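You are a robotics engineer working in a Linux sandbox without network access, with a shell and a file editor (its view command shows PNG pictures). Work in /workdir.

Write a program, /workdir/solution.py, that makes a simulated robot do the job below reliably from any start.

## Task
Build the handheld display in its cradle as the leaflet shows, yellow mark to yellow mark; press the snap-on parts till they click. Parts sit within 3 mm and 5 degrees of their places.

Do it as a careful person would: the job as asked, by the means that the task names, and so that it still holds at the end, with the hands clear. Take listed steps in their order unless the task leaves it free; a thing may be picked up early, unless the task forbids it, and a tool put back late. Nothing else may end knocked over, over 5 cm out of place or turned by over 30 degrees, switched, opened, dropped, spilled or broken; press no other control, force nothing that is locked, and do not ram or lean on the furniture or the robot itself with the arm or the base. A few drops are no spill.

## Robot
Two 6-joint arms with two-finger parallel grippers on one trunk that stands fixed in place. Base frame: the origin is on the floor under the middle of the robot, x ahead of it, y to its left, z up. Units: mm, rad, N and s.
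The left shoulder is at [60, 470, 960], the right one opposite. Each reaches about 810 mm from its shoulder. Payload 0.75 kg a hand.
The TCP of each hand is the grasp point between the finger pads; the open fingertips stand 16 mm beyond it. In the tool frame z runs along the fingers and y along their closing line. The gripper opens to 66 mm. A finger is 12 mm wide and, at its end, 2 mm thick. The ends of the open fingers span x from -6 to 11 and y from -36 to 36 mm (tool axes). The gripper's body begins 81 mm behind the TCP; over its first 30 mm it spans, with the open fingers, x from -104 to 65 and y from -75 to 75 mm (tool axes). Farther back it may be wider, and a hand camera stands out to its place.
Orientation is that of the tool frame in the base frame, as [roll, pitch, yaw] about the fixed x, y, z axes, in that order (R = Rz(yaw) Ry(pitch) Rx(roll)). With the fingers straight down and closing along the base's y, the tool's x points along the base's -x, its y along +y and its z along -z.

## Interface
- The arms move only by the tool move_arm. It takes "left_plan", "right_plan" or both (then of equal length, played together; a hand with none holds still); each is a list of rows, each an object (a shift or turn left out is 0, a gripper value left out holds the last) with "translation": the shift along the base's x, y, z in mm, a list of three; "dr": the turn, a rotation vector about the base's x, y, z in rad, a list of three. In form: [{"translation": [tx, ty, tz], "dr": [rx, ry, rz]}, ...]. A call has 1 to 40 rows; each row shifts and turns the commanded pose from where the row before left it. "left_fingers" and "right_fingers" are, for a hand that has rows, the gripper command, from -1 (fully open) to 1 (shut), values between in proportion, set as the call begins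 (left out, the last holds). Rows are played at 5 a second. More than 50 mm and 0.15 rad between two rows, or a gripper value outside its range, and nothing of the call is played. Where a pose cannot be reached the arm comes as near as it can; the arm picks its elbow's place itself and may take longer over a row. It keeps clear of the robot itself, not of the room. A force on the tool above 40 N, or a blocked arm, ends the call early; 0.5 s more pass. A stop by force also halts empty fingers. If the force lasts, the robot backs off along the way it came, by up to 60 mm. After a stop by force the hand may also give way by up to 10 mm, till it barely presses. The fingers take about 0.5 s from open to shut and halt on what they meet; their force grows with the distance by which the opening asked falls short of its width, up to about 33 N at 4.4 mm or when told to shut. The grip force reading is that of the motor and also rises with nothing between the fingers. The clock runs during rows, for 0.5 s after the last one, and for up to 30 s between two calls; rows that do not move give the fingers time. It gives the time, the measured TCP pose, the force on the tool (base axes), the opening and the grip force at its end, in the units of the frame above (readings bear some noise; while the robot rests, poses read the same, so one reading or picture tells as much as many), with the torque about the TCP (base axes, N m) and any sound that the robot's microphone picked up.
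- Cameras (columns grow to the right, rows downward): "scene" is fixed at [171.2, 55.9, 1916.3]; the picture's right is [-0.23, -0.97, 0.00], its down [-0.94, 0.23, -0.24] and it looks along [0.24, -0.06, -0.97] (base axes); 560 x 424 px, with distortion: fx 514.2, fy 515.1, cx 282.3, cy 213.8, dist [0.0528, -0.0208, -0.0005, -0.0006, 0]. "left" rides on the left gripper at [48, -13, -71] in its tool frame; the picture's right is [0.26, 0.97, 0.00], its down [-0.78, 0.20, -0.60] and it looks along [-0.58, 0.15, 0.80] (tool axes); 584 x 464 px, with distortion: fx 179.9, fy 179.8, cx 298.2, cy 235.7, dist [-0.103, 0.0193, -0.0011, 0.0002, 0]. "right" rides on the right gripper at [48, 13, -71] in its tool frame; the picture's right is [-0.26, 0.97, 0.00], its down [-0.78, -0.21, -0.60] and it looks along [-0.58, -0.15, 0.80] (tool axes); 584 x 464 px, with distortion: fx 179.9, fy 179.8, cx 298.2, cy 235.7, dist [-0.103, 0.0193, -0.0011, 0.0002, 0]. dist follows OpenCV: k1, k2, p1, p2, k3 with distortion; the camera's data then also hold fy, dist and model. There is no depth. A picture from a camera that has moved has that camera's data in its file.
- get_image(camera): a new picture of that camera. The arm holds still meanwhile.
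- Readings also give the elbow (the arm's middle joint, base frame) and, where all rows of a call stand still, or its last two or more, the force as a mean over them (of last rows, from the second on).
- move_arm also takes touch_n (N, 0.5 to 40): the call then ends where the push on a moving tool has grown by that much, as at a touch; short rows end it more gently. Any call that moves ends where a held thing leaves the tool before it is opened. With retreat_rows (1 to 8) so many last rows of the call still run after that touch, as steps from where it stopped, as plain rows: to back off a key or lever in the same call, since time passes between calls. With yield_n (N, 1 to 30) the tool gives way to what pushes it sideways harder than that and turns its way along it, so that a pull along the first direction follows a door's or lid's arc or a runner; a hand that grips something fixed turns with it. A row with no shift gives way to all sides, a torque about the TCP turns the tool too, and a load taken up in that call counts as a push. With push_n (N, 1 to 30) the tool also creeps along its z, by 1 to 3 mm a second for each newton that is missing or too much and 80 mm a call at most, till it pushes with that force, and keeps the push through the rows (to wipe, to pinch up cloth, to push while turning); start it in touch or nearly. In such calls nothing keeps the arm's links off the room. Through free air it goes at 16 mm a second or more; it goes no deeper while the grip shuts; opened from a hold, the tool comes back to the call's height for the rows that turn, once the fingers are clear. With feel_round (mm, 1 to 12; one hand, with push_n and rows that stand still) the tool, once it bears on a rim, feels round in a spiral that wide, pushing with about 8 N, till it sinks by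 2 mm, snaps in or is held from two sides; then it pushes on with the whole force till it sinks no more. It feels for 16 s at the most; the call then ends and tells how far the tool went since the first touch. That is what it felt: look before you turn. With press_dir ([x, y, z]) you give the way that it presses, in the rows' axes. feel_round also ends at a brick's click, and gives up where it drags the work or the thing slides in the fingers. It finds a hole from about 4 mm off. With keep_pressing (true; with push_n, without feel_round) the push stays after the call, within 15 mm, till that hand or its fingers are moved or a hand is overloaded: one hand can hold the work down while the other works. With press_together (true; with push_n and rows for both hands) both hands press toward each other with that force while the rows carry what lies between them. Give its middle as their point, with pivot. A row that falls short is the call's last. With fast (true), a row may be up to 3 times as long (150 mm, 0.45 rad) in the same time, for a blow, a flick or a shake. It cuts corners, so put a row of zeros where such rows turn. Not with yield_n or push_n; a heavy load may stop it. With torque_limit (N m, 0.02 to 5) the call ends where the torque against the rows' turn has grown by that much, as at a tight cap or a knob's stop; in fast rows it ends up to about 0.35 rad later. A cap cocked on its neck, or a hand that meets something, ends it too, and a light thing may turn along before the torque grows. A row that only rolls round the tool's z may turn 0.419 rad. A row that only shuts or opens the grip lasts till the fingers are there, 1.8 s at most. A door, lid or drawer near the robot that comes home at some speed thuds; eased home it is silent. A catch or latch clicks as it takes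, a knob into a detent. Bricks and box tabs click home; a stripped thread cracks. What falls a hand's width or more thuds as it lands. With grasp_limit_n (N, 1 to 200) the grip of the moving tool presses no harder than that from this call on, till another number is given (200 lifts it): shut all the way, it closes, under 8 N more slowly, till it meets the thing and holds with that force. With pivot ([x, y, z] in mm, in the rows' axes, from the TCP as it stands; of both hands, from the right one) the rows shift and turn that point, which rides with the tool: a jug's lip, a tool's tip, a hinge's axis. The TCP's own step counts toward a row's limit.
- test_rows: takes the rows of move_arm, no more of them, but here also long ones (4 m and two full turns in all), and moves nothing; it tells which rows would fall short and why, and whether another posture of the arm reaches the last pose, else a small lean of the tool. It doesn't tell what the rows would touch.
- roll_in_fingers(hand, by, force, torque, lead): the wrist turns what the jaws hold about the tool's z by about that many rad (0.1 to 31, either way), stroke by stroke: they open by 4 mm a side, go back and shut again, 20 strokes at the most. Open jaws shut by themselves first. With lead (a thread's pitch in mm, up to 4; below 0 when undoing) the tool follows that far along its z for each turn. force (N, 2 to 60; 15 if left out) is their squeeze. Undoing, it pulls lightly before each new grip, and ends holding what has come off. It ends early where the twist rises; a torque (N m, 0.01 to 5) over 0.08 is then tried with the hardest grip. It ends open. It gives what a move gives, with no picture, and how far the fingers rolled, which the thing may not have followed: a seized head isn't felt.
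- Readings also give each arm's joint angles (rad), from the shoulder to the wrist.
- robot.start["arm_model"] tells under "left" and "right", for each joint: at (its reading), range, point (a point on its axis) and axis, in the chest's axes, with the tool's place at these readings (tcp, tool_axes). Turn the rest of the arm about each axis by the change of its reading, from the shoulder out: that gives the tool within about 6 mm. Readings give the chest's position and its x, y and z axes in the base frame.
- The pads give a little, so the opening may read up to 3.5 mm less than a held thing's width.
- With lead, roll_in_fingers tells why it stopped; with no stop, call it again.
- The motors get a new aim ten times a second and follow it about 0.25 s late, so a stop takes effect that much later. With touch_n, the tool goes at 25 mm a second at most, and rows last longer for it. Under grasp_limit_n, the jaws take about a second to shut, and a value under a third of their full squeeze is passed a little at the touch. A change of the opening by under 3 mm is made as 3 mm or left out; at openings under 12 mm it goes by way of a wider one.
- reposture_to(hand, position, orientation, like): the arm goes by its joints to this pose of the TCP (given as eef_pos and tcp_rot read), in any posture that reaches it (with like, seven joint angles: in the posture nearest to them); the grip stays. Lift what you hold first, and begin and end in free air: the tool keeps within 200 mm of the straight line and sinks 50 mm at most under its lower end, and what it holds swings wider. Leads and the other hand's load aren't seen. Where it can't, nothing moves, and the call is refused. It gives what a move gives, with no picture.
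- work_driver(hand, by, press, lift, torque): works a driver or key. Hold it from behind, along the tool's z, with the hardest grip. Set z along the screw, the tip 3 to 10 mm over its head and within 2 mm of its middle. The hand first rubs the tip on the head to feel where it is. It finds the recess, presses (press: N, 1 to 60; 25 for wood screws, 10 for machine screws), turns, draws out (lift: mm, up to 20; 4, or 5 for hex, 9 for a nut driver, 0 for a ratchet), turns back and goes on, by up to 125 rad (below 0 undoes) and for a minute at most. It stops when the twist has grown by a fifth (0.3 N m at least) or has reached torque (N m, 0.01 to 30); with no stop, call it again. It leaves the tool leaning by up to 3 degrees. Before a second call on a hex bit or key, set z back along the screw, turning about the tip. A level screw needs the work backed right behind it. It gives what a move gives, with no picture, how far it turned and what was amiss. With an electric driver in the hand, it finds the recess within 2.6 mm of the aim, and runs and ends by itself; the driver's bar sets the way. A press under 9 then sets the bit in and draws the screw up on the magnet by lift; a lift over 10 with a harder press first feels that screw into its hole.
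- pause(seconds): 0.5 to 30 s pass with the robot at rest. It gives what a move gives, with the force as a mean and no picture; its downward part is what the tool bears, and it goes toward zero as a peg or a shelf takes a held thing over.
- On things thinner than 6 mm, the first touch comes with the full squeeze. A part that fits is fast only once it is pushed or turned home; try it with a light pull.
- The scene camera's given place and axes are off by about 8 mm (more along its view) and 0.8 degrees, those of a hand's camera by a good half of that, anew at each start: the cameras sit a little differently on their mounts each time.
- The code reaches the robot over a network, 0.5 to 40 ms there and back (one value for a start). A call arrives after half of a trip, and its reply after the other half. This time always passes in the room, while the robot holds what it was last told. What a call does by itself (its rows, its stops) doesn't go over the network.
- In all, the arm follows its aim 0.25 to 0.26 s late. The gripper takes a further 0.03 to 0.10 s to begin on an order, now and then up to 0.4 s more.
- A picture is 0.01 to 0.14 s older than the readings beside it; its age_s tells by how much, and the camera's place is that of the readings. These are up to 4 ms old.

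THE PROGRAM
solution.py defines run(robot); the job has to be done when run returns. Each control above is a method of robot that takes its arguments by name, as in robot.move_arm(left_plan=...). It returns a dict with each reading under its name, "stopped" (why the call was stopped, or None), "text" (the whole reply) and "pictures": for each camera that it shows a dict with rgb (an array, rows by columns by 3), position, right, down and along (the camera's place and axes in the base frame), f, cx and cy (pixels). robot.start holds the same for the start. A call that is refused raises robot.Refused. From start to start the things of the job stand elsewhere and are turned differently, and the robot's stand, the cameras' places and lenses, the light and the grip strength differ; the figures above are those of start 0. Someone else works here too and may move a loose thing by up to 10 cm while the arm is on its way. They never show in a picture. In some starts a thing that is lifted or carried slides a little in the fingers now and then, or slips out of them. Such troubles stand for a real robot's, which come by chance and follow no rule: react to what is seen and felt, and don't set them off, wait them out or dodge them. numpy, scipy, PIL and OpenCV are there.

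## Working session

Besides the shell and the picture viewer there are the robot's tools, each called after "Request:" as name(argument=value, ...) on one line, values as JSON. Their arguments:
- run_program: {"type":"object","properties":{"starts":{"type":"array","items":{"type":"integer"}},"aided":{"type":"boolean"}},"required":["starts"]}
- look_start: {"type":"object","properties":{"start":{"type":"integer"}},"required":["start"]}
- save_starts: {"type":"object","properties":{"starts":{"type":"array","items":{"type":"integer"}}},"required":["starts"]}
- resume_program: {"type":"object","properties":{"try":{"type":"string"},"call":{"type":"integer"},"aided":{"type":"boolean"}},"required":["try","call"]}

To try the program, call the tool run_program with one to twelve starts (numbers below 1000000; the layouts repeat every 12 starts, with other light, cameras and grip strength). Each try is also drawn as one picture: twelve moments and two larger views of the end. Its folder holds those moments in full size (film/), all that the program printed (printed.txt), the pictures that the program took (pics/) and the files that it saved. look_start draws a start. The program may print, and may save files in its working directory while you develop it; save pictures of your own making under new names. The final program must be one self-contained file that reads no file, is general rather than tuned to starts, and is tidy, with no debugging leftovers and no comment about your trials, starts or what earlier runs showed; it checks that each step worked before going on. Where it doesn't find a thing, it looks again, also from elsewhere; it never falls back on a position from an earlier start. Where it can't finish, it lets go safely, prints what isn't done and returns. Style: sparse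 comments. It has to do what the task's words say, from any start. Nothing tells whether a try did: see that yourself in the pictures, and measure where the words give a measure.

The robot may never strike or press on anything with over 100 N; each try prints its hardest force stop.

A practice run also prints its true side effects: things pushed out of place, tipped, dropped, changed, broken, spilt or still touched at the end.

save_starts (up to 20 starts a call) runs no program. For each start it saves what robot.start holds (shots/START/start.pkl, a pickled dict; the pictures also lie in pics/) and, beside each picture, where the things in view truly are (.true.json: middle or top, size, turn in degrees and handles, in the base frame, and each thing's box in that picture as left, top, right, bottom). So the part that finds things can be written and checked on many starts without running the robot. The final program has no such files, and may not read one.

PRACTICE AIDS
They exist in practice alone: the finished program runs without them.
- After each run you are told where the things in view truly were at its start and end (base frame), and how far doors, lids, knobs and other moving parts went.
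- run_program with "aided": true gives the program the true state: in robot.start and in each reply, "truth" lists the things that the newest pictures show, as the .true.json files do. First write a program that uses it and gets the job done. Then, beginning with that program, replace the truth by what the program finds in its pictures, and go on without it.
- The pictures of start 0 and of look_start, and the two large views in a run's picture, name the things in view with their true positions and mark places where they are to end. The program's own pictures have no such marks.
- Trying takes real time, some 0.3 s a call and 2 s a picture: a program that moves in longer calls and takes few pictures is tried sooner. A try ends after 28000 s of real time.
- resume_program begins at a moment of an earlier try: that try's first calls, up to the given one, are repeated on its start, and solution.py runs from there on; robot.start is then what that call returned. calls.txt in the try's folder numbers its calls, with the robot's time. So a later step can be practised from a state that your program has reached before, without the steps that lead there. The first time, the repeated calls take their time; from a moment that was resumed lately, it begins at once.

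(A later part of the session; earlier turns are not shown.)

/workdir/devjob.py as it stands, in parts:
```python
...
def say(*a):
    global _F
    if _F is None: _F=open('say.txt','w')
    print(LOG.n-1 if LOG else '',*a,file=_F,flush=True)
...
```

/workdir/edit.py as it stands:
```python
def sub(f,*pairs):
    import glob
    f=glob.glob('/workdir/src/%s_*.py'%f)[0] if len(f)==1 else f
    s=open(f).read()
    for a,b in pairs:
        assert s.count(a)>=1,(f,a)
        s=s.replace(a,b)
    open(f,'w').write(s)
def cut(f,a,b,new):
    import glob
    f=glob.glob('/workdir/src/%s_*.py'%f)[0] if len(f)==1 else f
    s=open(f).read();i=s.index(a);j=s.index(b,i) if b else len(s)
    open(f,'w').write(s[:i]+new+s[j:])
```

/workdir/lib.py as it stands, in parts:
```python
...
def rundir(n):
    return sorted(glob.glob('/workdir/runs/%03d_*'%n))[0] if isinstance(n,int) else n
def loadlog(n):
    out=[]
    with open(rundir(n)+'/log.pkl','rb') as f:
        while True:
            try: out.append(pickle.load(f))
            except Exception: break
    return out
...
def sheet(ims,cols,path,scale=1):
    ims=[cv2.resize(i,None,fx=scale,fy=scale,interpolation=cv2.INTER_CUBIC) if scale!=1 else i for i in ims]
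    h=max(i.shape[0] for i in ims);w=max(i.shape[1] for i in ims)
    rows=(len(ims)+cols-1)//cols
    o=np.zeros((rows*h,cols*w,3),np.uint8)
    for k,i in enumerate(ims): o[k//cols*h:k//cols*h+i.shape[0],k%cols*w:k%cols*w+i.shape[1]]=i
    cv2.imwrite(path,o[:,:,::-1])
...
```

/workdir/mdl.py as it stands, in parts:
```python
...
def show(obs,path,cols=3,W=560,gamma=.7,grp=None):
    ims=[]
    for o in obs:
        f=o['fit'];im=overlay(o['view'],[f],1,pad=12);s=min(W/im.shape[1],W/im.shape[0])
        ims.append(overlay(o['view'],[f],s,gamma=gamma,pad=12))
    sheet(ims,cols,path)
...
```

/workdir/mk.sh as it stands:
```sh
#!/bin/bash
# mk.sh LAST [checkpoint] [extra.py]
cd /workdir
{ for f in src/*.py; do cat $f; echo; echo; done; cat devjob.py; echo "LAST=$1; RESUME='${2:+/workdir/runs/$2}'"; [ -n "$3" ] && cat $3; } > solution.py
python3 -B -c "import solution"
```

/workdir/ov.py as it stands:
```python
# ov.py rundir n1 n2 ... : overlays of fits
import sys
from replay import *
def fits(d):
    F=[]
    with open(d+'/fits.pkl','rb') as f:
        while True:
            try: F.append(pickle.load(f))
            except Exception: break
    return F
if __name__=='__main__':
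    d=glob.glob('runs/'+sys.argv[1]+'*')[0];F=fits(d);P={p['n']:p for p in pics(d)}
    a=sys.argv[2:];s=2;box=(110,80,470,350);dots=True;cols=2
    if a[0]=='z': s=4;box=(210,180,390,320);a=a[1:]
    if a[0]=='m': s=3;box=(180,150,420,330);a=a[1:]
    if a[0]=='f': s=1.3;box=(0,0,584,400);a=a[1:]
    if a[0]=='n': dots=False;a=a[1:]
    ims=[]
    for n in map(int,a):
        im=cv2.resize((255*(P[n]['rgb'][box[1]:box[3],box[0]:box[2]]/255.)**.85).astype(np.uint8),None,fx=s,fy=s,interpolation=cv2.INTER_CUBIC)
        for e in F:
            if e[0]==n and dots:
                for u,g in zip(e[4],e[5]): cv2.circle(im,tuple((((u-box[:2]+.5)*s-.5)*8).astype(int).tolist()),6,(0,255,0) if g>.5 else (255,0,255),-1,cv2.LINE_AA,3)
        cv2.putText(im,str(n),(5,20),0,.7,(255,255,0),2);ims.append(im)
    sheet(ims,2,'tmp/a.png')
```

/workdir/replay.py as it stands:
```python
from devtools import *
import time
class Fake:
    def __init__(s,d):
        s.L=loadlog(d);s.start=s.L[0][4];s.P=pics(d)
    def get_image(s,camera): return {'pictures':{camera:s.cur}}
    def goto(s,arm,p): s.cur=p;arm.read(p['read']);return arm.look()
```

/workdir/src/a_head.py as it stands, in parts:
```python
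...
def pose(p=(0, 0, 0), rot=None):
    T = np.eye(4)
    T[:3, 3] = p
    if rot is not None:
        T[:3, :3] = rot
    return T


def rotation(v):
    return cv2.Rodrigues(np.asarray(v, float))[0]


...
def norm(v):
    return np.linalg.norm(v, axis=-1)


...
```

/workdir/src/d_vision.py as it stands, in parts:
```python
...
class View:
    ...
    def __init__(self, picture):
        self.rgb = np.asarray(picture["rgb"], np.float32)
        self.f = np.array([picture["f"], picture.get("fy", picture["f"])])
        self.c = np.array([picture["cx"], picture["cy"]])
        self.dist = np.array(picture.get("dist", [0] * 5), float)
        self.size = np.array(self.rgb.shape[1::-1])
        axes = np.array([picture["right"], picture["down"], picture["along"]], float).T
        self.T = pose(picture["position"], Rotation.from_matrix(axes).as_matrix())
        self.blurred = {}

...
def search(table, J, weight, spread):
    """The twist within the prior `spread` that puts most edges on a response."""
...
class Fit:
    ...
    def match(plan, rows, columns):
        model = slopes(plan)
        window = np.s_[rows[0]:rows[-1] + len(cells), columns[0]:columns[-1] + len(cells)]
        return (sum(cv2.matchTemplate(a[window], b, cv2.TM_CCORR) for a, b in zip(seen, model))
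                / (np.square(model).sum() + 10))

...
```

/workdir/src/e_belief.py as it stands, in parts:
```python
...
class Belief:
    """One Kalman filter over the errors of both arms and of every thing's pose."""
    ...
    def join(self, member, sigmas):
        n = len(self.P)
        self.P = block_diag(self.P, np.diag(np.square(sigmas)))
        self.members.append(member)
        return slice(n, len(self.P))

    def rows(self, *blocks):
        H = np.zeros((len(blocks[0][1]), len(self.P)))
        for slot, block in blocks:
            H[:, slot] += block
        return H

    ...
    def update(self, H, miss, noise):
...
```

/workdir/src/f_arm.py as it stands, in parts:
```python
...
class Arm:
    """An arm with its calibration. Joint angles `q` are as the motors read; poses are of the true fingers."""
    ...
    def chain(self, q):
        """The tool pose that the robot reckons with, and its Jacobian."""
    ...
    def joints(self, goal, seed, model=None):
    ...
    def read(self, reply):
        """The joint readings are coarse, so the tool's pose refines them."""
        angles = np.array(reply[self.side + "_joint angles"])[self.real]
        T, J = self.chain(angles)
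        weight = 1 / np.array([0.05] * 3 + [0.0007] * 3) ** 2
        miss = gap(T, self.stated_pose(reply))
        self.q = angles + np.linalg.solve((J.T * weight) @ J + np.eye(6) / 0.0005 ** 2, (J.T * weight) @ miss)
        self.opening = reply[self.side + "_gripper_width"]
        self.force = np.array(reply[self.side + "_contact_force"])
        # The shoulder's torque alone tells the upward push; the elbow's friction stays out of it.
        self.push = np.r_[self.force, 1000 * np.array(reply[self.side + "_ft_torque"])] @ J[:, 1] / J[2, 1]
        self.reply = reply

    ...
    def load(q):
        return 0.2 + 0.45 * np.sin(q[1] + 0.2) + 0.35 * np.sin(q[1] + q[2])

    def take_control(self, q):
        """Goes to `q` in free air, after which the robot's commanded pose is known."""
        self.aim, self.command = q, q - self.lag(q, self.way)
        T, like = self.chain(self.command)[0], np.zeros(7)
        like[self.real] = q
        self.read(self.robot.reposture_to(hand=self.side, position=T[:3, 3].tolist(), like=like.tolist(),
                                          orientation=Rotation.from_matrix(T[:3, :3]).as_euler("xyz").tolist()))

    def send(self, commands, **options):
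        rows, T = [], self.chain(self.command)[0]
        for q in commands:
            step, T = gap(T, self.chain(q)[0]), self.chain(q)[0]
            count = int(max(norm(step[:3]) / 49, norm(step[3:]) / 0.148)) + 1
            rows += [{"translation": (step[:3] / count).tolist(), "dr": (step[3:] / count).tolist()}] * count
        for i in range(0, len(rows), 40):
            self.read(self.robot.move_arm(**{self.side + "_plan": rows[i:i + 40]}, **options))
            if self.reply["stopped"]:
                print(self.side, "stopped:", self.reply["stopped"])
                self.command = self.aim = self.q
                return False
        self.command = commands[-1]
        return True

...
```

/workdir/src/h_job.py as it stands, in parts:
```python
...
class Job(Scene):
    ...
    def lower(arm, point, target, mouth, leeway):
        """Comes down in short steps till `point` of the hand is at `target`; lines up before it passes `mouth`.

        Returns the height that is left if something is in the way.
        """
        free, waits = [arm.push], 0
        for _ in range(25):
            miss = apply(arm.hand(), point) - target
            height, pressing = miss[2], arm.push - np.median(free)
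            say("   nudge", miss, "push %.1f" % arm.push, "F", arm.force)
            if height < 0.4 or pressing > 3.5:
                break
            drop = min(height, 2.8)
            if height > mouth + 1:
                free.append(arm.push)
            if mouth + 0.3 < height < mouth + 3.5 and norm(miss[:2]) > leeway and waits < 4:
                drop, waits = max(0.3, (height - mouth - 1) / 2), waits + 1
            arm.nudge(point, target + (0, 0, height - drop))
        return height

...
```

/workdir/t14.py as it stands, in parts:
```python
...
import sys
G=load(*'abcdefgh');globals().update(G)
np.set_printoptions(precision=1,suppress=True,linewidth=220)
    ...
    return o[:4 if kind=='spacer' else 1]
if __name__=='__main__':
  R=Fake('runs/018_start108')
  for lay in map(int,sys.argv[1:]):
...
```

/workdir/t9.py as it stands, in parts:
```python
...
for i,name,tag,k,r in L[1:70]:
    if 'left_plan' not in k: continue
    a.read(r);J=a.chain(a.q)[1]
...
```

```bash
cd /workdir && head -2 runs/021_start109/calls.txt; tail -2 runs/021_start109/calls.txt; python3 - <<'E'
from edit import *
cut('f',"        # The shoulder's torque alone","        self.reply = reply","")
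sub('h',("[arm.push], 0","[arm.force[2]], 0"),("arm.push - np.median","arm.force[2] - np.median"),("free.append(arm.push)","free.append(arm.force[2])"),('"push %.1f" % arm.push, ',''))
E
python3 ov.py 021_start109 164 169 243 319 350 366; ./mk.sh 13 021_start109/cp_9.pkl
```

```text
1 1.9 s reposture_to
2 4.3 s reposture_to
365 553.2 s move_arm
366 553.3 s get_image
```

View /workdir/tmp/a.png

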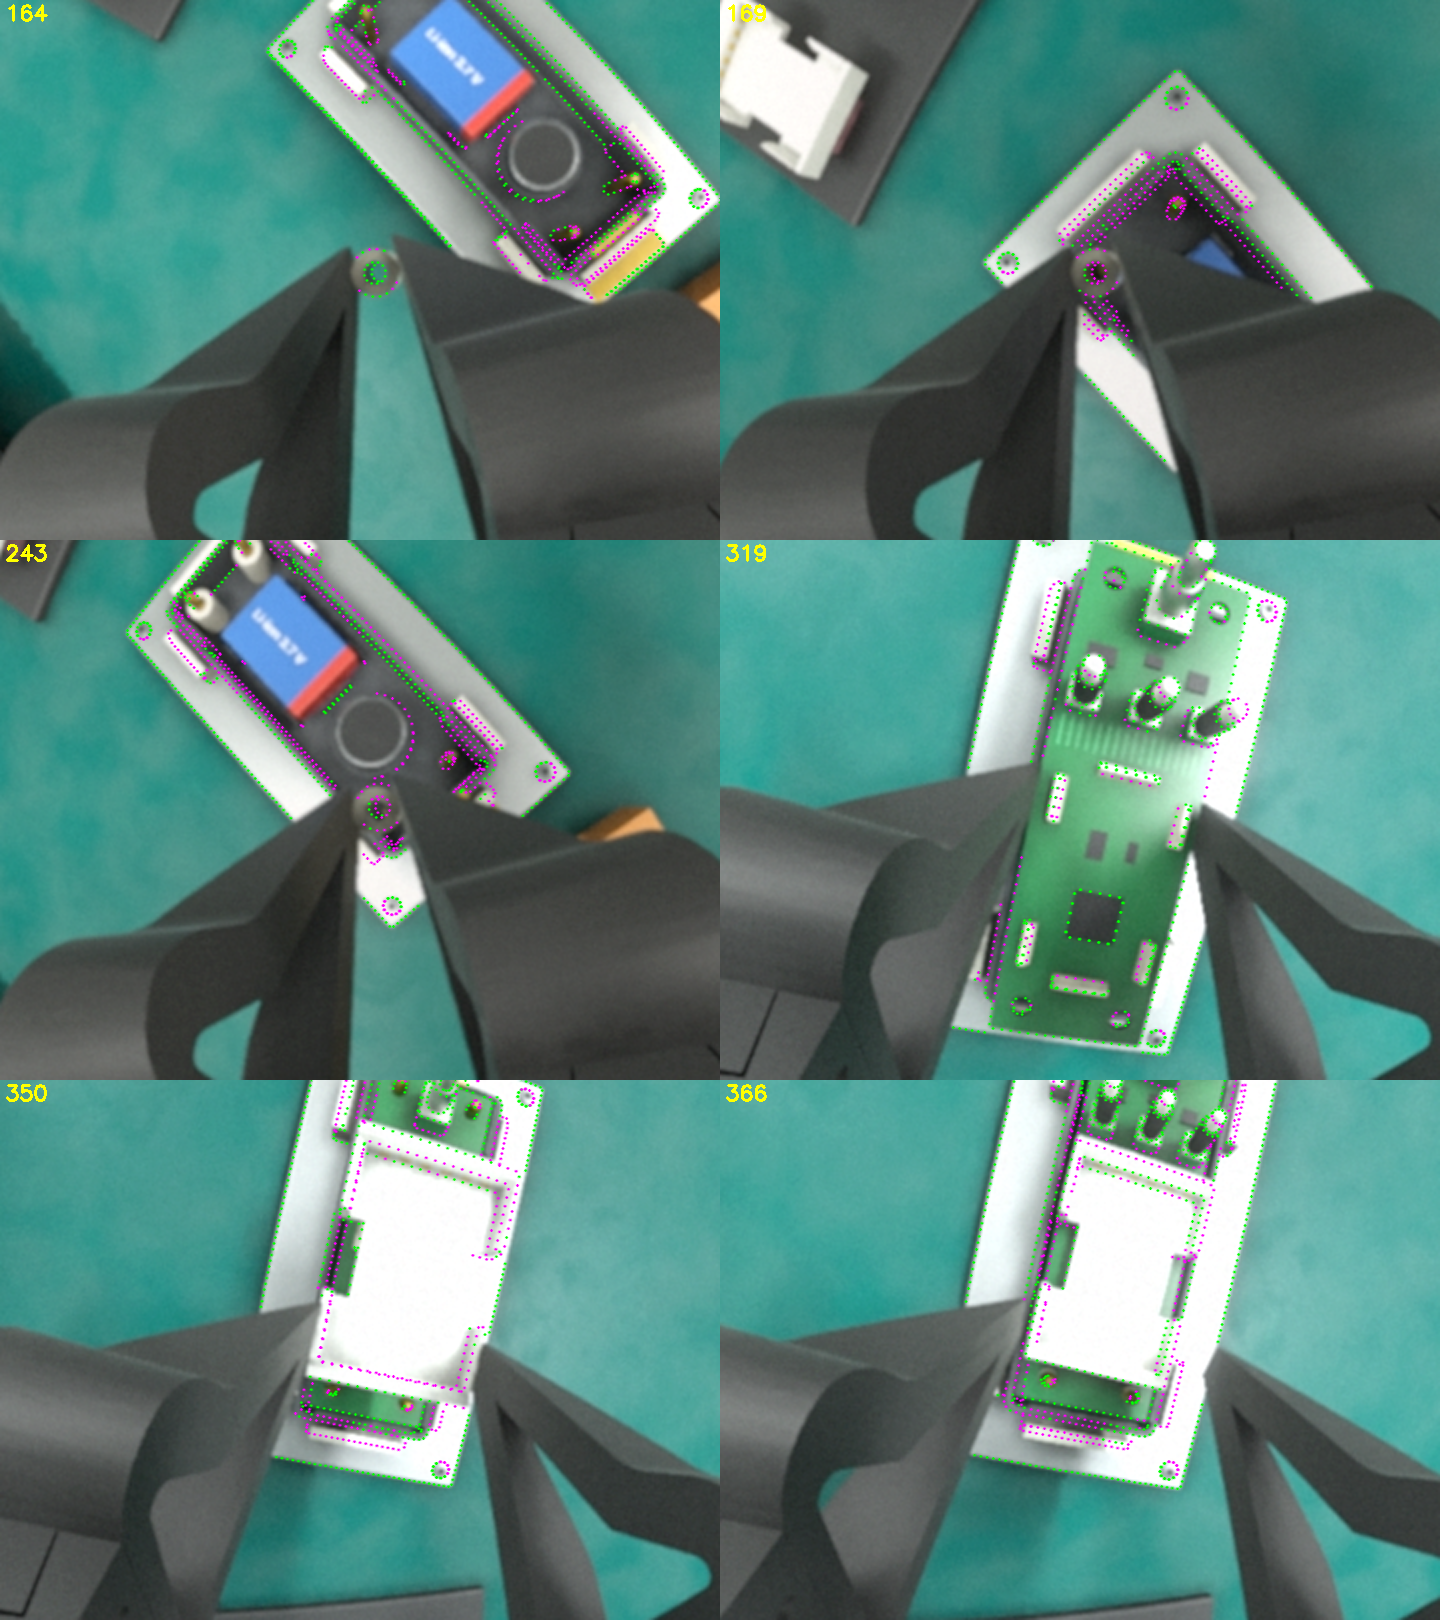

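Request:
resume_program(try="021_start109", call=366, aided=true)

```text
start 109: the program crashed; ended at 677 s after 124 calls; force stops 0; side effects: unit guide is still touched; unit diffuser is still touched; picture: runs/022_start109/film.png
truly, at the start (base frame, mm): back shell middle [367.0, -188.0, 752.0], turned -75.0 degrees; round speaker middle [514.0, -385.0, 745.0], turned -105.0 degrees; white spacer middle [628.0, -217.0, 752.0], turned -86.0 degrees; white spacer middle [631.0, -269.0, 752.0], turned -86.0 degrees; white spacer middle [634.0, -320.0, 752.0], turned -86.0 degrees; white spacer middle [637.0, -372.0, 752.0], turned -86.0 degrees; circuit board middle [401.0, 339.0, 771.0], turned -74.0 degrees; light guide middle [474.0, 400.0, 758.0], turned -79.0 degrees; diffuser middle [496.0, 311.0, 757.0], turned -76.0 degrees; black screen middle [518.0, 221.0, 758.0], turned -73.0 degrees; battery middle [462.0, -358.0, 745.0], turned -94.0 degrees; backlight frame middle [436.0, 198.0, 763.0], turned -76.0 degrees; steel bezel middle [578.0, 331.0, 756.0], turned -76.0 degrees; front cover middle [525.0, -208.0, 751.0], turned -97.0 degrees; red key cap middle [677.0, -213.0, 752.0], turned -86.0 degrees; yellow key cap middle [681.0, -265.0, 752.0], turned -86.0 degrees
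truly, at the end (base frame, mm): back shell middle [500.0, -11.0, 762.0], turned -90.0 degrees; circuit board middle [501.0, -11.0, 781.0], turned -90.0 degrees; light guide middle [502.0, 9.0, 777.0], turned -88.0 degrees; diffuser middle [505.0, 8.0, 782.0], turned -89.0 degrees; black screen middle [518.0, 221.0, 758.0], turned -73.0 degrees; backlight frame middle [502.0, 9.0, 776.0], turned -88.0 degrees; steel bezel middle [578.0, 331.0, 756.0], turned -76.0 degrees; front cover middle [525.0, -208.0, 751.0], turned -97.0 degrees; red key cap middle [674.0, -213.0, 752.0], turned -87.0 degrees; yellow key cap middle [677.0, -265.0, 752.0], turned -86.0 degrees; green key cap middle [681.0, -317.0, 752.0], turned -86.0 degrees; black wheel cap middle [685.0, -369.0, 754.0], turned -86.0 degrees; panel holder middle [496.0, 311.0, 748.0], turned -76.0 degrees; display leaflet middle [826.0, 2.0, 873.0], turned -90.0 degrees; peg holder middle [654.0, -292.0, 745.0], turned -86.0 degrees; bench scale middle [335.0, -910.0, 778.0], turned 90.0 degrees
Traceback (most recent call last):
  File "solution.py", line 1353, in run
    main(job,first)
    ~~~~^^^^^^^^^^^
  File "solution.py", line 1356, in main
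    save(job,k);job.fit(STEPS[k])
                ~~~~~~~^^^^^^^^^^
  File "solution.py", line 1275, in fit
    return self.put(arm, step, thing, putting - taking)
           ~~~~~~~~^^^^^^^^^^^^^^^^^^^^^^^^^^^^^^^^^^^^
  File "solution.py", line 1259, in put
    raise Trouble("the %s does not go in" % thing.kind)
<run_path>.Trouble: the diffuser does not go in
```

```bash
cd /workdir && cat > show.py <<'E'
# show.py run [from to] [filter-out regex]: say.txt merged with truth of selected things
import sys,re
from lib import *
d=glob.glob('/workdir/runs/'+sys.argv[1]+'*')[0]
lo,hi=(int(sys.argv[2]),int(sys.argv[3])) if len(sys.argv)>3 else (0,99999)
skip=sys.argv[4] if len(sys.argv)>4 else 'see (cradle|shell)'
names=sys.argv[5].split(',') if len(sys.argv)>5 else []
T={e[0]:e[4].get('truth',[]) for e in loadlog(d)} if names else {}
last=None
for l in open(d+'/say.txt'):
    m=re.match(r'\d+',l)
    if not m: print(l.rstrip());continue
    n=int(m.group())
    if lo<=n<=hi and not re.search(skip,l):
        t=' | '.join('%s %s y%d t%d'%(t['name'].split()[-1][:5],' '.join('%d'%c for c in t['centre']),t.get('yaw',0),t.get('tilt',0)) for t in T.get(n,[]) if any(k in t['name'] for k in names))
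        print(re.sub(r'\[ ','[',re.sub(' +',' ',l.rstrip())),('  >> '+t) if t!=last and t else '');last=t
E
python3 show.py 022 366 440 'see (cradle|shell)' guide,diffuser,frame
```

```text
366 CHECKPOINT 9 
366 light guide left [27. 180. 180.] 
371 see light guide OK 0.96 n78 s3 [-5.1 0.1 0.4 1.4 -0.2 -9. ]   >> guide 474 400 758 y-79 t0 | diffu 496 311 757 y-76 t0 | frame 500 9 776 y-91 t0
373 see light guide OK 0.95 n78 s0 [-0.2 -0. 0.1 0.6 0.8 -1.1] 
373 nudge [0.4 -0.2 14.5] F [0. 0.2 3.6] 
374 nudge [-0.1 -0.1 12.4] F [-2.2 0.3 3. ] 
375 nudge [-0. -0.5 9.5] F [-2.6 0.2 2.9] 
376 nudge [-0.2 -0.7 6.4] F [-2.4 0.6 3.5] 
377 nudge [-0. -0.3 3.4] F [2.1 -0.4 3.4] 
378 nudge [-0.2 0.5 0.4] F [0.6 0.5 2.9] 
379 gripped 39.3 8.9 [-1.2 -0.5 3.8]   >> guide 473 400 759 y-79 t0 | diffu 496 311 757 y-76 t0 | frame 500 9 776 y-91 t0
383 see board OK 0.72 n322 s5 [0.7 0.2 0.3 0.2 -1.3 0.6]   >> guide 500 10 810 y-91 t0 | diffu 496 311 757 y-76 t0 | frame 500 9 776 y-91 t0
383 see frame NO 0.00 n2 s0 [0. 0. 0. 0. 0. 0.] 
383 see light guide OK 0.62 n62 s0 [-0.1 0. -0.2 -6.8 0.4 2.4] 
385 see board OK 0.70 n346 s2 [0.3 0.2 0.3 0.6 -1.5 -1.5]   >> guide 500 11 788 y-91 t1 | diffu 496 311 757 y-76 t0 | frame 500 9 776 y-91 t0
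385 see frame OK 0.73 n38 s8 [-1. -0.1 0.4 -0.5 -0.1 -5.6] 
385 see light guide OK 0.44 n62 s10 [-0.4 -0. 1.8 0.7 -0.8 3.5] 
385 hover [1.6 0.7 13.9 5.5 -2. 10.7] 
385 nudge [-0.7 1.7 13.6] F [-6. 4.5 3.4] 
386 nudge [1. -1.1 13.6] F [-13. 10. 1.5]   >> guide 501 8 788 y-90 t0 | diffu 496 311 757 y-76 t0 | frame 500 9 776 y-91 t0
387 nudge [0.8 -1. 11.8] F [3.4 -2.9 1.9]   >> guide 501 8 787 y-90 t0 | diffu 496 311 757 y-76 t0 | frame 500 9 776 y-91 t0
388 nudge [0. -1. 10.] F [5.6 -3. 1.8]   >> guide 500 8 785 y-90 t0 | diffu 496 311 757 y-76 t0 | frame 500 9 776 y-91 t0
389 nudge [0.2 0.7 8.1] F [-3.1 2.2 2.7]   >> guide 501 10 783 y-91 t0 | diffu 496 311 757 y-76 t0 | frame 500 9 776 y-91 t0
390 nudge [0.2 0.3 7.6] F [-0.4 -0.1 1.5]   >> guide 501 10 782 y-91 t0 | diffu 496 311 757 y-76 t0 | frame 500 9 776 y-91 t0
391 nudge [0.1 -0.2 6.2] F [-1.4 1.4 2.1]   >> guide 501 9 781 y-90 t0 | diffu 496 311 757 y-76 t0 | frame 500 9 776 y-91 t0
392 nudge [-1. 0.1 2.7] F [-10.1 8.2 4.1]   >> guide 500 9 777 y-90 t0 | diffu 496 311 757 y-76 t0 | frame 500 10 776 y-90 t0
393 nudge [-0.3 -1. 2.6] F [-6.8 5.3 5.4]   >> guide 500 8 777 y-90 t0 | diffu 496 311 757 y-76 t0 | frame 501 9 776 y-90 t0
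394 see board OK 0.69 n343 s1 [0. 0.1 0.4 -0. -2.8 0.5] 
394 see frame OK 0.51 n125 s21 [-0.5 -0.3 2.1 -0.1 -0.9 13.3] 
394 see light guide OK 0.59 n30 s11 [-0.6 -0.1 -0.3 1.3 7.2 -17.5] 
394 down [-0.8 0.2 2.1 7.7 11.5 -0.8] 
397 see board OK 0.70 n341 s5 [-0. -0.7 -0. 0.8 -2.2 1.2]   >> guide 502 7 794 y-90 t0 | diffu 496 311 757 y-76 t0 | frame 499 9 776 y-90 t0
397 see frame OK 0.78 n20 s7 [1. 0.4 0.3 -0.4 -0.2 4.7] 
397 see light guide OK 0.70 n62 s56 [1.1 0.4 2.5 -10.2 -6.2 7.8] 
397 hover [-1.4 -1.9 19.8 -14.4 1. 10.4] 
397 nudge [1.9 -1.3 19.5] F [3. -2.1 2.4] 
398 nudge [-0.6 0.9 14.4] F [4.2 -3.7 0.7]   >> guide 500 9 788 y-90 t1 | diffu 496 311 757 y-76 t0 | frame 499 9 776 y-90 t0
399 nudge [0.3 0.8 14.2] F [-11.6 10.5 1.2]   >> guide 501 9 788 y-90 t1 | diffu 496 311 757 y-76 t0 | frame 499 9 776 y-90 t0
400 nudge [0.9 -1.2 14.2] F [-0.9 0.2 2.6]   >> guide 501 7 788 y-90 t1 | diffu 496 311 757 y-76 t0 | frame 499 9 776 y-90 t0
401 nudge [-0.7 0.6 10.2] F [4.5 -4.5 1.5]   >> guide 500 9 784 y-90 t1 | diffu 496 311 757 y-76 t0 | frame 499 9 776 y-90 t0
402 nudge [-1.5 1.8 6.3] F [-12.3 8.1 1.4]   >> guide 499 10 780 y-90 t1 | diffu 496 311 757 y-76 t0 | frame 499 10 776 y-90 t0
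403 nudge [1.4 -0.3 5.1] F [-14.1 10.2 1.9]   >> guide 502 8 779 y-90 t1 | diffu 496 311 757 y-76 t0 | frame 501 8 776 y-90 t0
404 nudge [1.5 -0.5 3.3] F [-7.6 5.7 3.1]   >> guide 502 8 777 y-90 t0 | diffu 496 311 757 y-76 t0 | frame 501 8 776 y-90 t0
405 nudge [1.2 -1.3 2.4] F [8.3 -4.9 3.7] 
406 nudge [1.2 -1.6 2. ] F [12.6 -7.9 5.8] 
407 see board OK 0.70 n340 s7 [0.3 0.6 0.1 -1.2 -2.6 1.1] 
407 see frame OK 0.50 n130 s10 [-0.5 -0.5 1.5 0.1 -0.8 1.3] 
407 see light guide OK 0.71 n32 s35 [-1.2 -0.6 -1.4 -13.4 26.3 -19.1] 
407 down [-2.3 -1. 0.9 -20.1 21.7 -8.1] 
410 see board OK 0.65 n334 s23 [-0.6 -1.2 -0. 1.4 -2.3 -0.8]   >> guide 499 10 777 y-90 t0 | diffu 496 311 757 y-76 t0 | frame 499 10 776 y-90 t0
410 see frame OK 0.57 n139 s10 [0.6 0.2 1.3 0.4 -1. 8.5] 
410 see light guide OK 0.89 n18 s1 [0. -0.1 0.7 2.3 0.2 -1. ] 
410 left [-0. 0. 0.1 0.4 0.1 -0.6] 
410 CHECKPOINT 10 
410 diffuser left [30. 180. 180.] 
415 see diffuser OK 0.95 n78 s3 [-2.2 0.9 0.9 2.3 -0.2 -12.5] 
417 see diffuser OK 0.95 n79 s0 [-0. 0. 0.1 0.2 0.9 1.1] 
417 nudge [-2.1 -0.5 13.5] F [-6.6 0.5 3.1] 
418 nudge [2.1 -0.2 11.7] F [-8.4 -0.5 2.1] 
419 nudge [2.1 0.2 8.4] F [-7.6 -0.3 2.3] 
420 nudge [2.1 -0.2 7.2] F [3.2 1.1 2.5] 
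421 nudge [0.8 -0.1 5.7] F [2.4 -0.8 2.3] 
422 nudge [0.3 0.3 3.2] F [0.9 -0.5 2.8] 
423 nudge [0.3 0.5 1.1] F [1.9 -0.4 3.4] 
424 nudge [0.2 0.5 0.9] F [2. -0.6 2.2] 
425 nudge [-0.5 0.4 -0.2] F [2.6 0.4 3.5] 
426 gripped 39.5 6.2 [-1.8 1.3 5.1]   >> guide 499 10 777 y-90 t0 | diffu 494 310 758 y-76 t0 | frame 499 10 776 y-90 t0
430 see board OK 0.70 n292 s1 [0.3 -0.2 -0.1 0.9 -0.7 -0.5]   >> guide 499 10 777 y-90 t0 | diffu 500 10 811 y-90 t0 | frame 499 10 776 y-90 t0
430 see frame NO 0.00 n4 s0 [0. 0. 0. 0. 0. 0.] 
430 see diffuser OK 0.62 n64 s39 [0.1 3.7 0.1 25.1 11.2 1.9] 
432 see board OK 0.65 n347 s0 [-0. -0.1 -0.1 -0.4 -1.6 -1.3]   >> guide 499 10 777 y-90 t0 | diffu 501 10 789 y-90 t2 | frame 499 10 776 y-90 t0
432 see frame OK 0.77 n43 s3 [-0. 0. 0.1 -2.3 0.4 5.5] 
432 see diffuser NO 0.09 n36 s0 [0. -0. -0. 0.1 -0.2 0.1] 
432 hover [0.7 1. 11.5 4.5 -2.5 1. ] 
432 nudge [-1. 0.8 11.2] F [-1.3 2.6 2.5] 
433 nudge [1.2 -0.2 10. ] F [-12.2 8.7 1.8]   >> guide 499 10 777 y-90 t0 | diffu 504 9 787 y-90 t2 | frame 499 10 776 y-90 t0
434 nudge [1.1 -0.6 9.3] F [-8.7 5.3 1.8]   >> guide 499 10 777 y-90 t0 | diffu 503 9 787 y-90 t2 | frame 499 10 776 y-90 t0
435 nudge [0.9 -0.6 7.4] F [3.3 -1.8 2.2]   >> guide 499 10 777 y-90 t0 | diffu 503 9 785 y-90 t2 | frame 499 10 776 y-90 t0
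436 nudge [0.7 -0.8 6.3] F [3.6 -2.7 2.7]   >> guide 499 10 777 y-90 t0 | diffu 503 9 784 y-90 t2 | frame 499 10 776 y-90 t0
437 nudge [0.6 -1. 5.3] F [7.4 -4.5 4.2]   >> guide 499 9 777 y-90 t1 | diffu 503 8 783 y-90 t2 | frame 499 10 776 y-90 t1
438 nudge [0.5 -1.1 5.3] F [6.8 -5.3 4.7]   >> guide 499 9 777 y-90 t1 | diffu 502 8 783 y-90 t2 | frame 498 10 776 y-90 t1
439 nudge [0.4 -1.1 5.2] F [6.6 -5.3 4.2]   >> guide 498 9 777 y-90 t1 | diffu 502 8 783 y-90 t2 | frame 498 9 776 y-90 t1
440 nudge [0.3 -1.1 5.1] F [6.1 -4.5 5.3]   >> guide 498 9 777 y-89 t1 | diffu 502 8 783 y-90 t2 | frame 498 9 776 y-90 t1
```

```bash
cd /workdir && python3 ov.py 022 m 371 383 410 430
```

```text
(no output)
```

View /workdir/tmp/a.png

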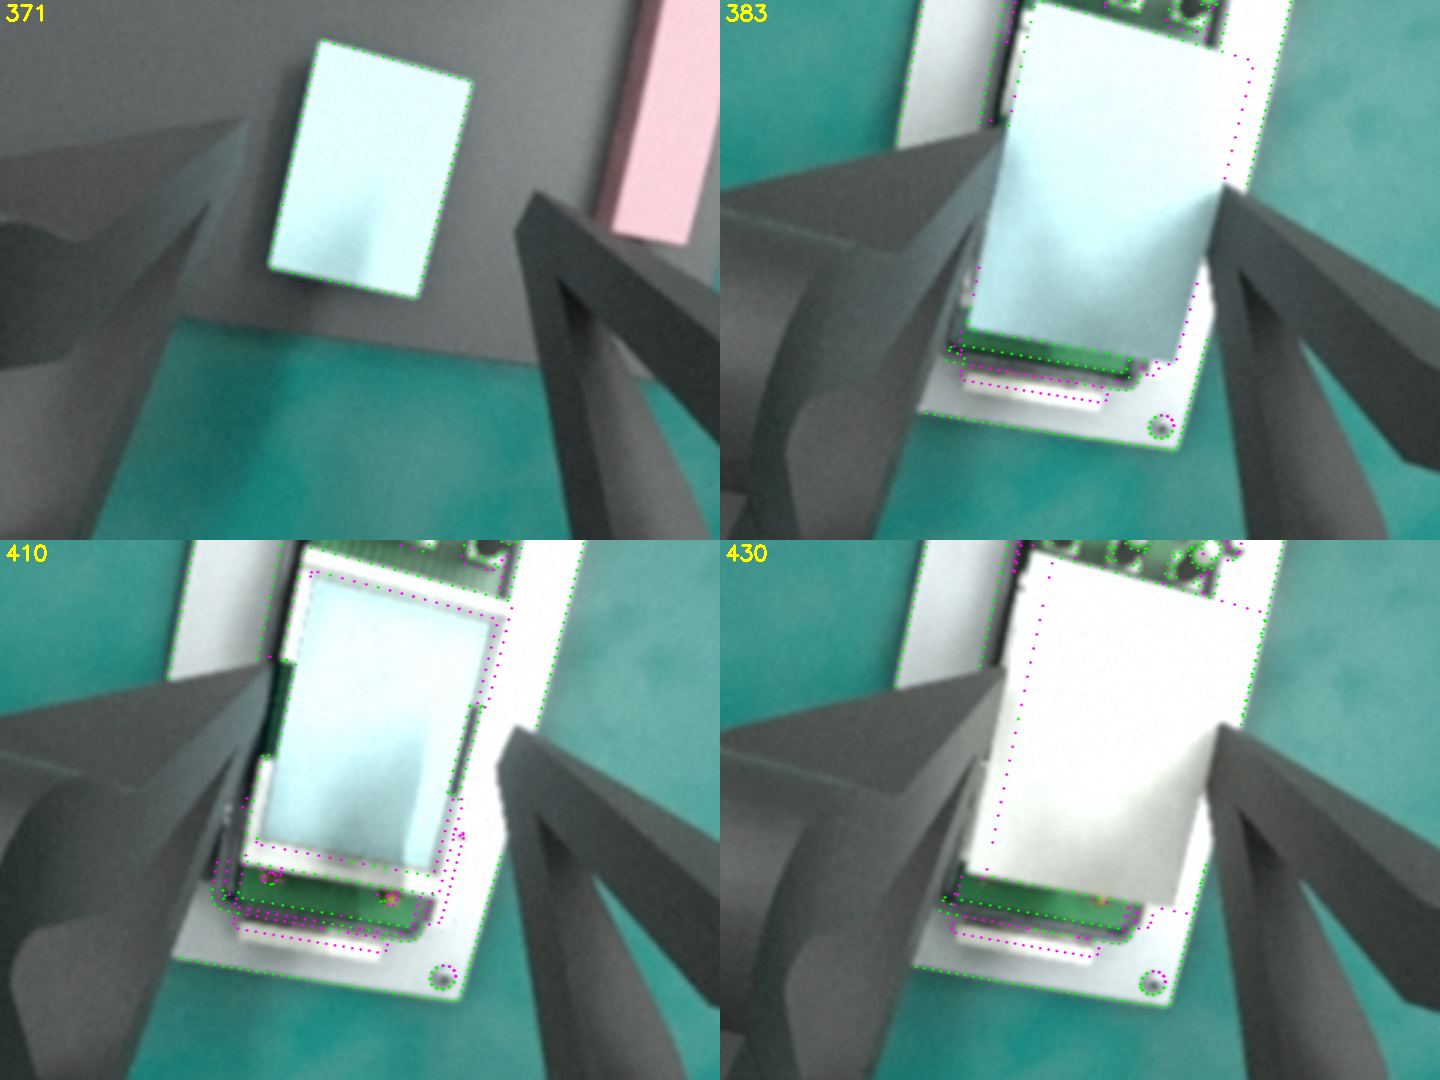

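```bash
cd /workdir && cat > t18.py <<'E'
from replay import *
G=load(*'abcdefgh');globals().update(G)
np.set_printoptions(precision=1,suppress=True,linewidth=220)
def series(d):
    L=loadlog(d)
    class R: start=L[0][4]
    B=Belief();A={h:Arm(R,h,B) for h in('left','right')};out=[];C={}
    for n,name,tag,k,r in L[1:]:
        if name=='reposture_to':
            h=k['hand'];C[h]=pose(k['position'],Rm(k['orientation']));A[h].read(r);continue
        if name!='move_arm': continue
        h='left' if 'left_plan' in k else 'right';a=A[h];rows=k[h+'_plan']
        for row in rows: C[h]=pose(C[h][:3,3]+row['translation'],rotation(row['dr'])@C[h][:3,:3])
        a.read(r)
        if r['stopped']: C[h]=a.chain(a.q)[0]
        J=a.chain(a.q)[1];tau=np.r_[a.force/1000,r[h+'_ft_torque']]@J
        cmd=a.joints(C[h],a.q)
        out.append(dict(n=n,h=h,q=a.q,cmd=cmd,tau=tau,J=J,rows=rows,fine=len(rows)==1 and norm(np.array(rows[0]['dr']))<1e-3,C=C[h],tag=tag,clock=r['clock']))
    return out
if __name__=='__main__':
  S=series('runs/018_start108')+series('runs/018_start109')
  F=[s for s in S if s['fine']]
  lag=np.array([s['q']-s['cmd'] for s in F])*1e3;tau=np.array([s['tau'] for s in F])
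  ims=[]
  for j in range(6):
    im=np.full((400,400,3),255,np.uint8)
    x=lag[:,j];y=tau[:,j]
    for a,b in zip(x,y): cv2.circle(im,(int(200+a*8),int(200-b/np.abs(y).max()*190)),2,(200,0,0),-1)
    cv2.putText(im,'j%d max %.2f'%(j,np.abs(y).max()),(5,15),0,.5,(0,0,0));cv2.line(im,(200,0),(200,400),(0,0,0));cv2.line(im,(280,0),(280,400),(200,200,200));cv2.line(im,(0,200),(400,200),(0,0,0));ims.append(im)
  sheet(ims,3,'tmp/a.png')
E
python3 t18.py
```

```text
(no output)
```

View /workdir/tmp/a.png

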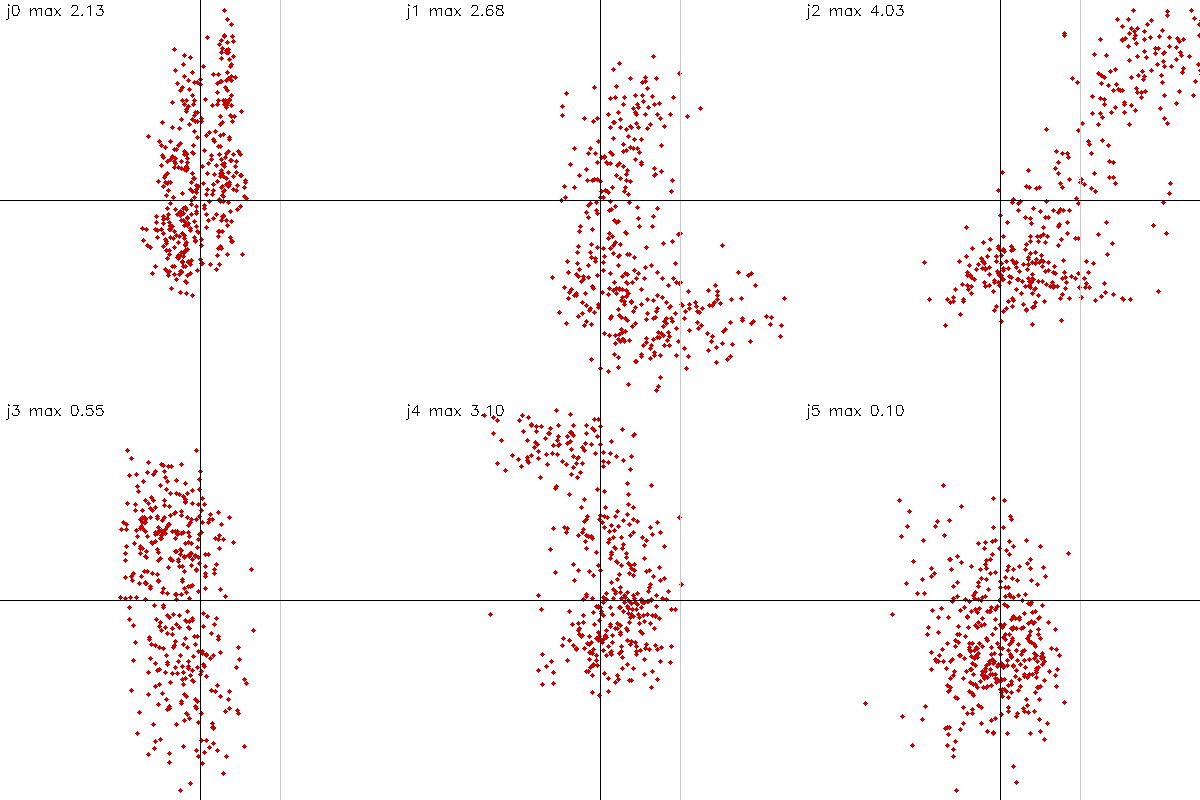

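```bash
cd /workdir && cat > t19.py <<'E'
from t18 import *
for d in ('runs/017_start108','runs/017_start109'):
  S=series(d);k=0
  for i,s in enumerate(S):
    if s['tag'] in 'GK' and s['tag'] and s['h']=='left' and k<46 and len(s['rows'])<8:
        k+=1
        e=s['J']@(s['q']-s['cmd'])
        print(s['tag'],len(s['rows']),'dc',(s['cmd']-S[i-1]['cmd'])*1e3,'lag',(s['q']-s['cmd'])*1e3,'cart',e*[1,1,1,1e3,1e3,1e3])
  break
E
python3 t19.py
```

```text
G 1 dc [ 0.   3.6  1.8  1.9 -4.6 -3.2] lag [-3.1  7.6 -0.1 -6.7  9.2  0.3] cart [-0.5  3.5 -5.7 13.8  9.  -3. ]
G 1 dc [ 0.   3.6  1.7  1.9 -4.6 -3.2] lag [-3.2  7.5 -1.3 -7.2  9.3  1. ] cart [-0.2  3.4 -5.2 13.3  8.2 -2.6]
G 1 dc [ 0.   3.7  1.6  1.9 -4.5 -3.2] lag [-2.6  7.3 -1.9 -7.3  7.3  2.1] cart [-0.   2.9 -4.8 11.9  6.5 -1.4]
G 1 dc [ 0.   3.7  1.5  1.9 -4.5 -3.2] lag [-2.1  7.7  0.4 -7.   6.8  3.2] cart [-0.7  3.  -5.8 13.2  9.  -0.7]
G 1 dc [ 0.   3.8  1.4  1.9 -4.4 -3.2] lag [-2.2  7.2 -0.5 -6.2  8.5  1.1] cart [-0.8  2.9 -5.2 12.4  8.6 -2.9]
G 1 dc [ 0.   3.8  1.3  1.9 -4.4 -3.2] lag [-2.1  8.1 -1.8 -6.2  8.6  1.3] cart [-0.7  2.7 -5.3 12.1  8.5 -2.9]
G 1 dc [ 0.   3.9  1.2  1.9 -4.3 -3.2] lag [-2.1  8.  -1.8 -6.3  8.7  2.1] cart [-0.7  2.8 -5.2 12.2  8.8 -2.3]
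G 1 dc [ 0.   3.9  1.1  1.9 -4.3 -3.2] lag [-2.   7.6 -2.9 -7.4  9.7  2. ] cart [-0.6  2.7 -4.7 12.4  7.8 -3.4]
G 1 dc [ 0.   4.   1.   1.9 -4.3 -3.1] lag [-1.7  5.6 -0.2 -6.3  5.7 -0. ] cart [-0.4  2.4 -4.1 10.3  4.8 -3.2]
G 7 dc [ -68.8 -298.5  240.7   39.7  140.6 -218. ] lag [  3.5  44.8   2.3 -12.5  -3.7  12.1] cart [ -3.4   2.5 -27.   36.9  34.4   4.5]
G 5 dc [ -5.2  32.   33.7  22.6 -49.1 -35.5] lag [ 3.2  0.3 10.1 -7.7 -4.6  1.9] cart [-2.1  0.9 -4.1 10.2  0.7 -1.7]
K 1 dc [ 0.2  8.2 -7.5  0.2 -0.7 -0.2] lag [-1.   2.5 16.9 -2.7 -4.8 -2.7] cart [-2.1  3.4 -7.5 12.2  8.2  0.1]
K 1 dc [ 0.2  8.3 -7.7  0.1 -0.7 -0.1] lag [-1.   4.1 22.4 -2.7 -3.9 -2.4] cart [ -3.6   4.6 -10.5  17.1  14.6  -0.1]
K 1 dc [ 0.2  8.4 -7.9  0.1 -0.6 -0.1] lag [-0.9  0.8 27.8 -1.8 -6.4 -4.7] cart [ -4.    4.8 -10.1  16.7  13.6  -0.8]
K 1 dc [ 0.2  8.5 -8.1  0.1 -0.5 -0. ] lag [-1.   0.9 27.7 -1.8 -6.  -4.7] cart [ -4.    5.  -10.2  16.9  13.9  -0.8]
K 1 dc [ 0.2  8.6 -8.3  0.  -0.3  0.1] lag [-1.4  1.  27.3 -1.7 -5.5 -4.2] cart [ -3.9   5.1 -10.1  16.8  14.3  -0.2]
K 1 dc [ 0.2  8.7 -8.5 -0.  -0.2  0.1] lag [-1.2  1.3 27.7 -1.5 -6.6 -4.4] cart [ -3.9   5.  -10.3  16.7  14.1  -0. ]
K 1 dc [ 0.2  8.8 -8.7 -0.1 -0.1  0.2] lag [-1.6  1.9 27.1 -1.7 -5.4 -4.6] cart [ -3.9   5.2 -10.5  17.3  14.7  -0.4]
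K 1 dc [ 0.2  8.9 -9.  -0.1 -0.   0.3] lag [-1.6  3.3 23.9 -1.9 -5.1 -5.1] cart [ -3.4   4.9 -10.4  16.4  13.2  -1. ]
K 1 dc [ 0.2  9.  -9.2 -0.1  0.1  0.4] lag [-1.9  4.5 22.3 -1.8 -5.9 -5.4] cart [ -3.    4.8 -10.6  15.8  12.2  -0.5]
K 7 dc [ -74.1 -362.7  369.6   64.    90.3 -264.4] lag [ 3.1 50.9 -3.5 -8.2 -0.1  5.7] cart [ -3.3   1.7 -28.4  34.4  36.7  -0.9]
K 5 dc [ -1.8  32.4  34.7  22.2 -49.2 -35.2] lag [-1.3  6.7  7.8 -1.5  1.5  1.8] cart [-1.8  2.7 -7.2 11.1 12.4  1.7]
G 1 dc [ 0.   3.5  1.8  1.8 -4.6 -3.2] lag [ 0.3  6.8  0.7 -2.5  4.4  0.9] cart [-1.6  1.2 -4.9  8.4  8.2 -2.4]
G 1 dc [ 0.   3.6  1.7  1.8 -4.6 -3.2] lag [ 0.6  6.9  2.8 -4.   4.9  2.3] cart [-2.2  1.6 -5.8 11.1 10.2 -2.1]
G 1 dc [ 0.   3.6  1.6  1.8 -4.5 -3.2] lag [ 0.6  4.3  2.9 -4.1  4.6  1.6] cart [-1.8  1.4 -4.2  9.4  7.5 -2.7]
G 1 dc [ 0.   3.7  1.5  1.8 -4.5 -3.2] lag [ 0.3  6.1  1.4 -4.9  4.3  1.7] cart [-1.6  1.5 -4.9 10.1  7.3 -2.5]
G 1 dc [ 0.   3.7  1.4  1.8 -4.4 -3.1] lag [ 0.5  5.2  1.5 -4.7  3.6  2.8] cart [-1.5  1.3 -4.3  9.1  6.8 -1.3]
G 1 dc [ 0.   3.8  1.3  1.8 -4.4 -3.1] lag [ 0.5  5.1  2.9 -4.7  2.5  2.8] cart [-1.5  1.5 -4.7  9.5  6.9 -0.8]
G 1 dc [ 0.   3.8  1.2  1.8 -4.3 -3.1] lag [ 0.4  3.1  8.3 -3.3 -0.   0.1] cart [-2.1  1.9 -5.1  9.5  7.  -1.4]
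G 1 dc [ 0.   3.9  1.1  1.8 -4.3 -3.1] lag [ 0.4  3.1  7.2 -3.5  2.4  0.1] cart [-2.3  1.9 -4.8  9.9  7.9 -2.6]
G 1 dc [ 0.   3.9  1.   1.8 -4.3 -3.1] lag [ 0.5  3.6  7.7 -3.1  1.8 -0.7] cart [-2.5  1.9 -5.2 10.   8.1 -3. ]
G 7 dc [ -46.2 -310.2  264.8   38.8  122.3 -207. ] lag [ 1.6 45.7 -1.1 -9.4  1.   2.2] cart [ -3.    2.7 -26.3  33.9  32.9  -3.3]
G 5 dc [ -0.6  33.   34.2  22.6 -49.4 -35.6] lag [-1.4  3.2  4.8 -4.7  1.1 -4.1] cart [-0.4  2.3 -4.1  9.   1.9 -3.9]
K 1 dc [ 0.2  8.3 -7.6  0.1 -0.7 -0.2] lag [ 2.5  6.3 12.5 -3.5 -1.6  3.9] cart [-3.8  1.8 -8.6 13.8 13.2  0.6]
K 1 dc [ 0.2  8.4 -7.8  0.1 -0.6 -0.1] lag [ 2.6  6.9 17.2 -3.8 -0.5  3.6] cart [ -5.    2.7 -10.6  17.8  17.8  -0.4]
K 1 dc [ 0.2  8.5 -8.   0.1 -0.5 -0. ] lag [ 2.1  5.3 20.5 -3.  -1.5  2.3] cart [ -5.2   3.2 -10.7  17.9  18.3  -0.2]
K 1 dc [ 0.2  8.6 -8.2  0.  -0.4  0. ] lag [ 1.7  3.3 19.5 -3.4 -0.7  2.1] cart [-4.7  3.2 -9.1 16.6 16.1 -0.6]
K 1 dc [ 0.2  8.6 -8.5 -0.  -0.3  0.1] lag [ 1.8  3.9 21.9 -3.2 -1.7  2.2] cart [ -5.2   3.5 -10.3  17.9  17.9  -0.1]
K 1 dc [ 0.2  8.7 -8.7 -0.  -0.2  0.2] lag [ 1.2  5.2 19.1 -3.3  0.1  1.8] cart [ -4.8   3.6 -10.2  17.9  17.8  -0.6]
K 1 dc [ 0.2  8.8 -8.9 -0.1 -0.   0.3] lag [ 0.8  5.9 16.9 -2.7  0.3  1.7] cart [-4.4  3.4 -9.9 16.7 17.2 -0.4]
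K 1 dc [ 0.2  8.9 -9.1 -0.1  0.1  0.3] lag [ 0.6  3.5 22.4 -2.9 -1.7  1.3] cart [ -4.7   4.  -10.2  17.8  17.7   0.4]
K 1 dc [ 0.2  9.1 -9.4 -0.2  0.2  0.4] lag [ 0.5  4.9 20.7 -2.7 -2.1  1. ] cart [ -4.4   3.9 -10.5  17.3  17.1   0.5]
```

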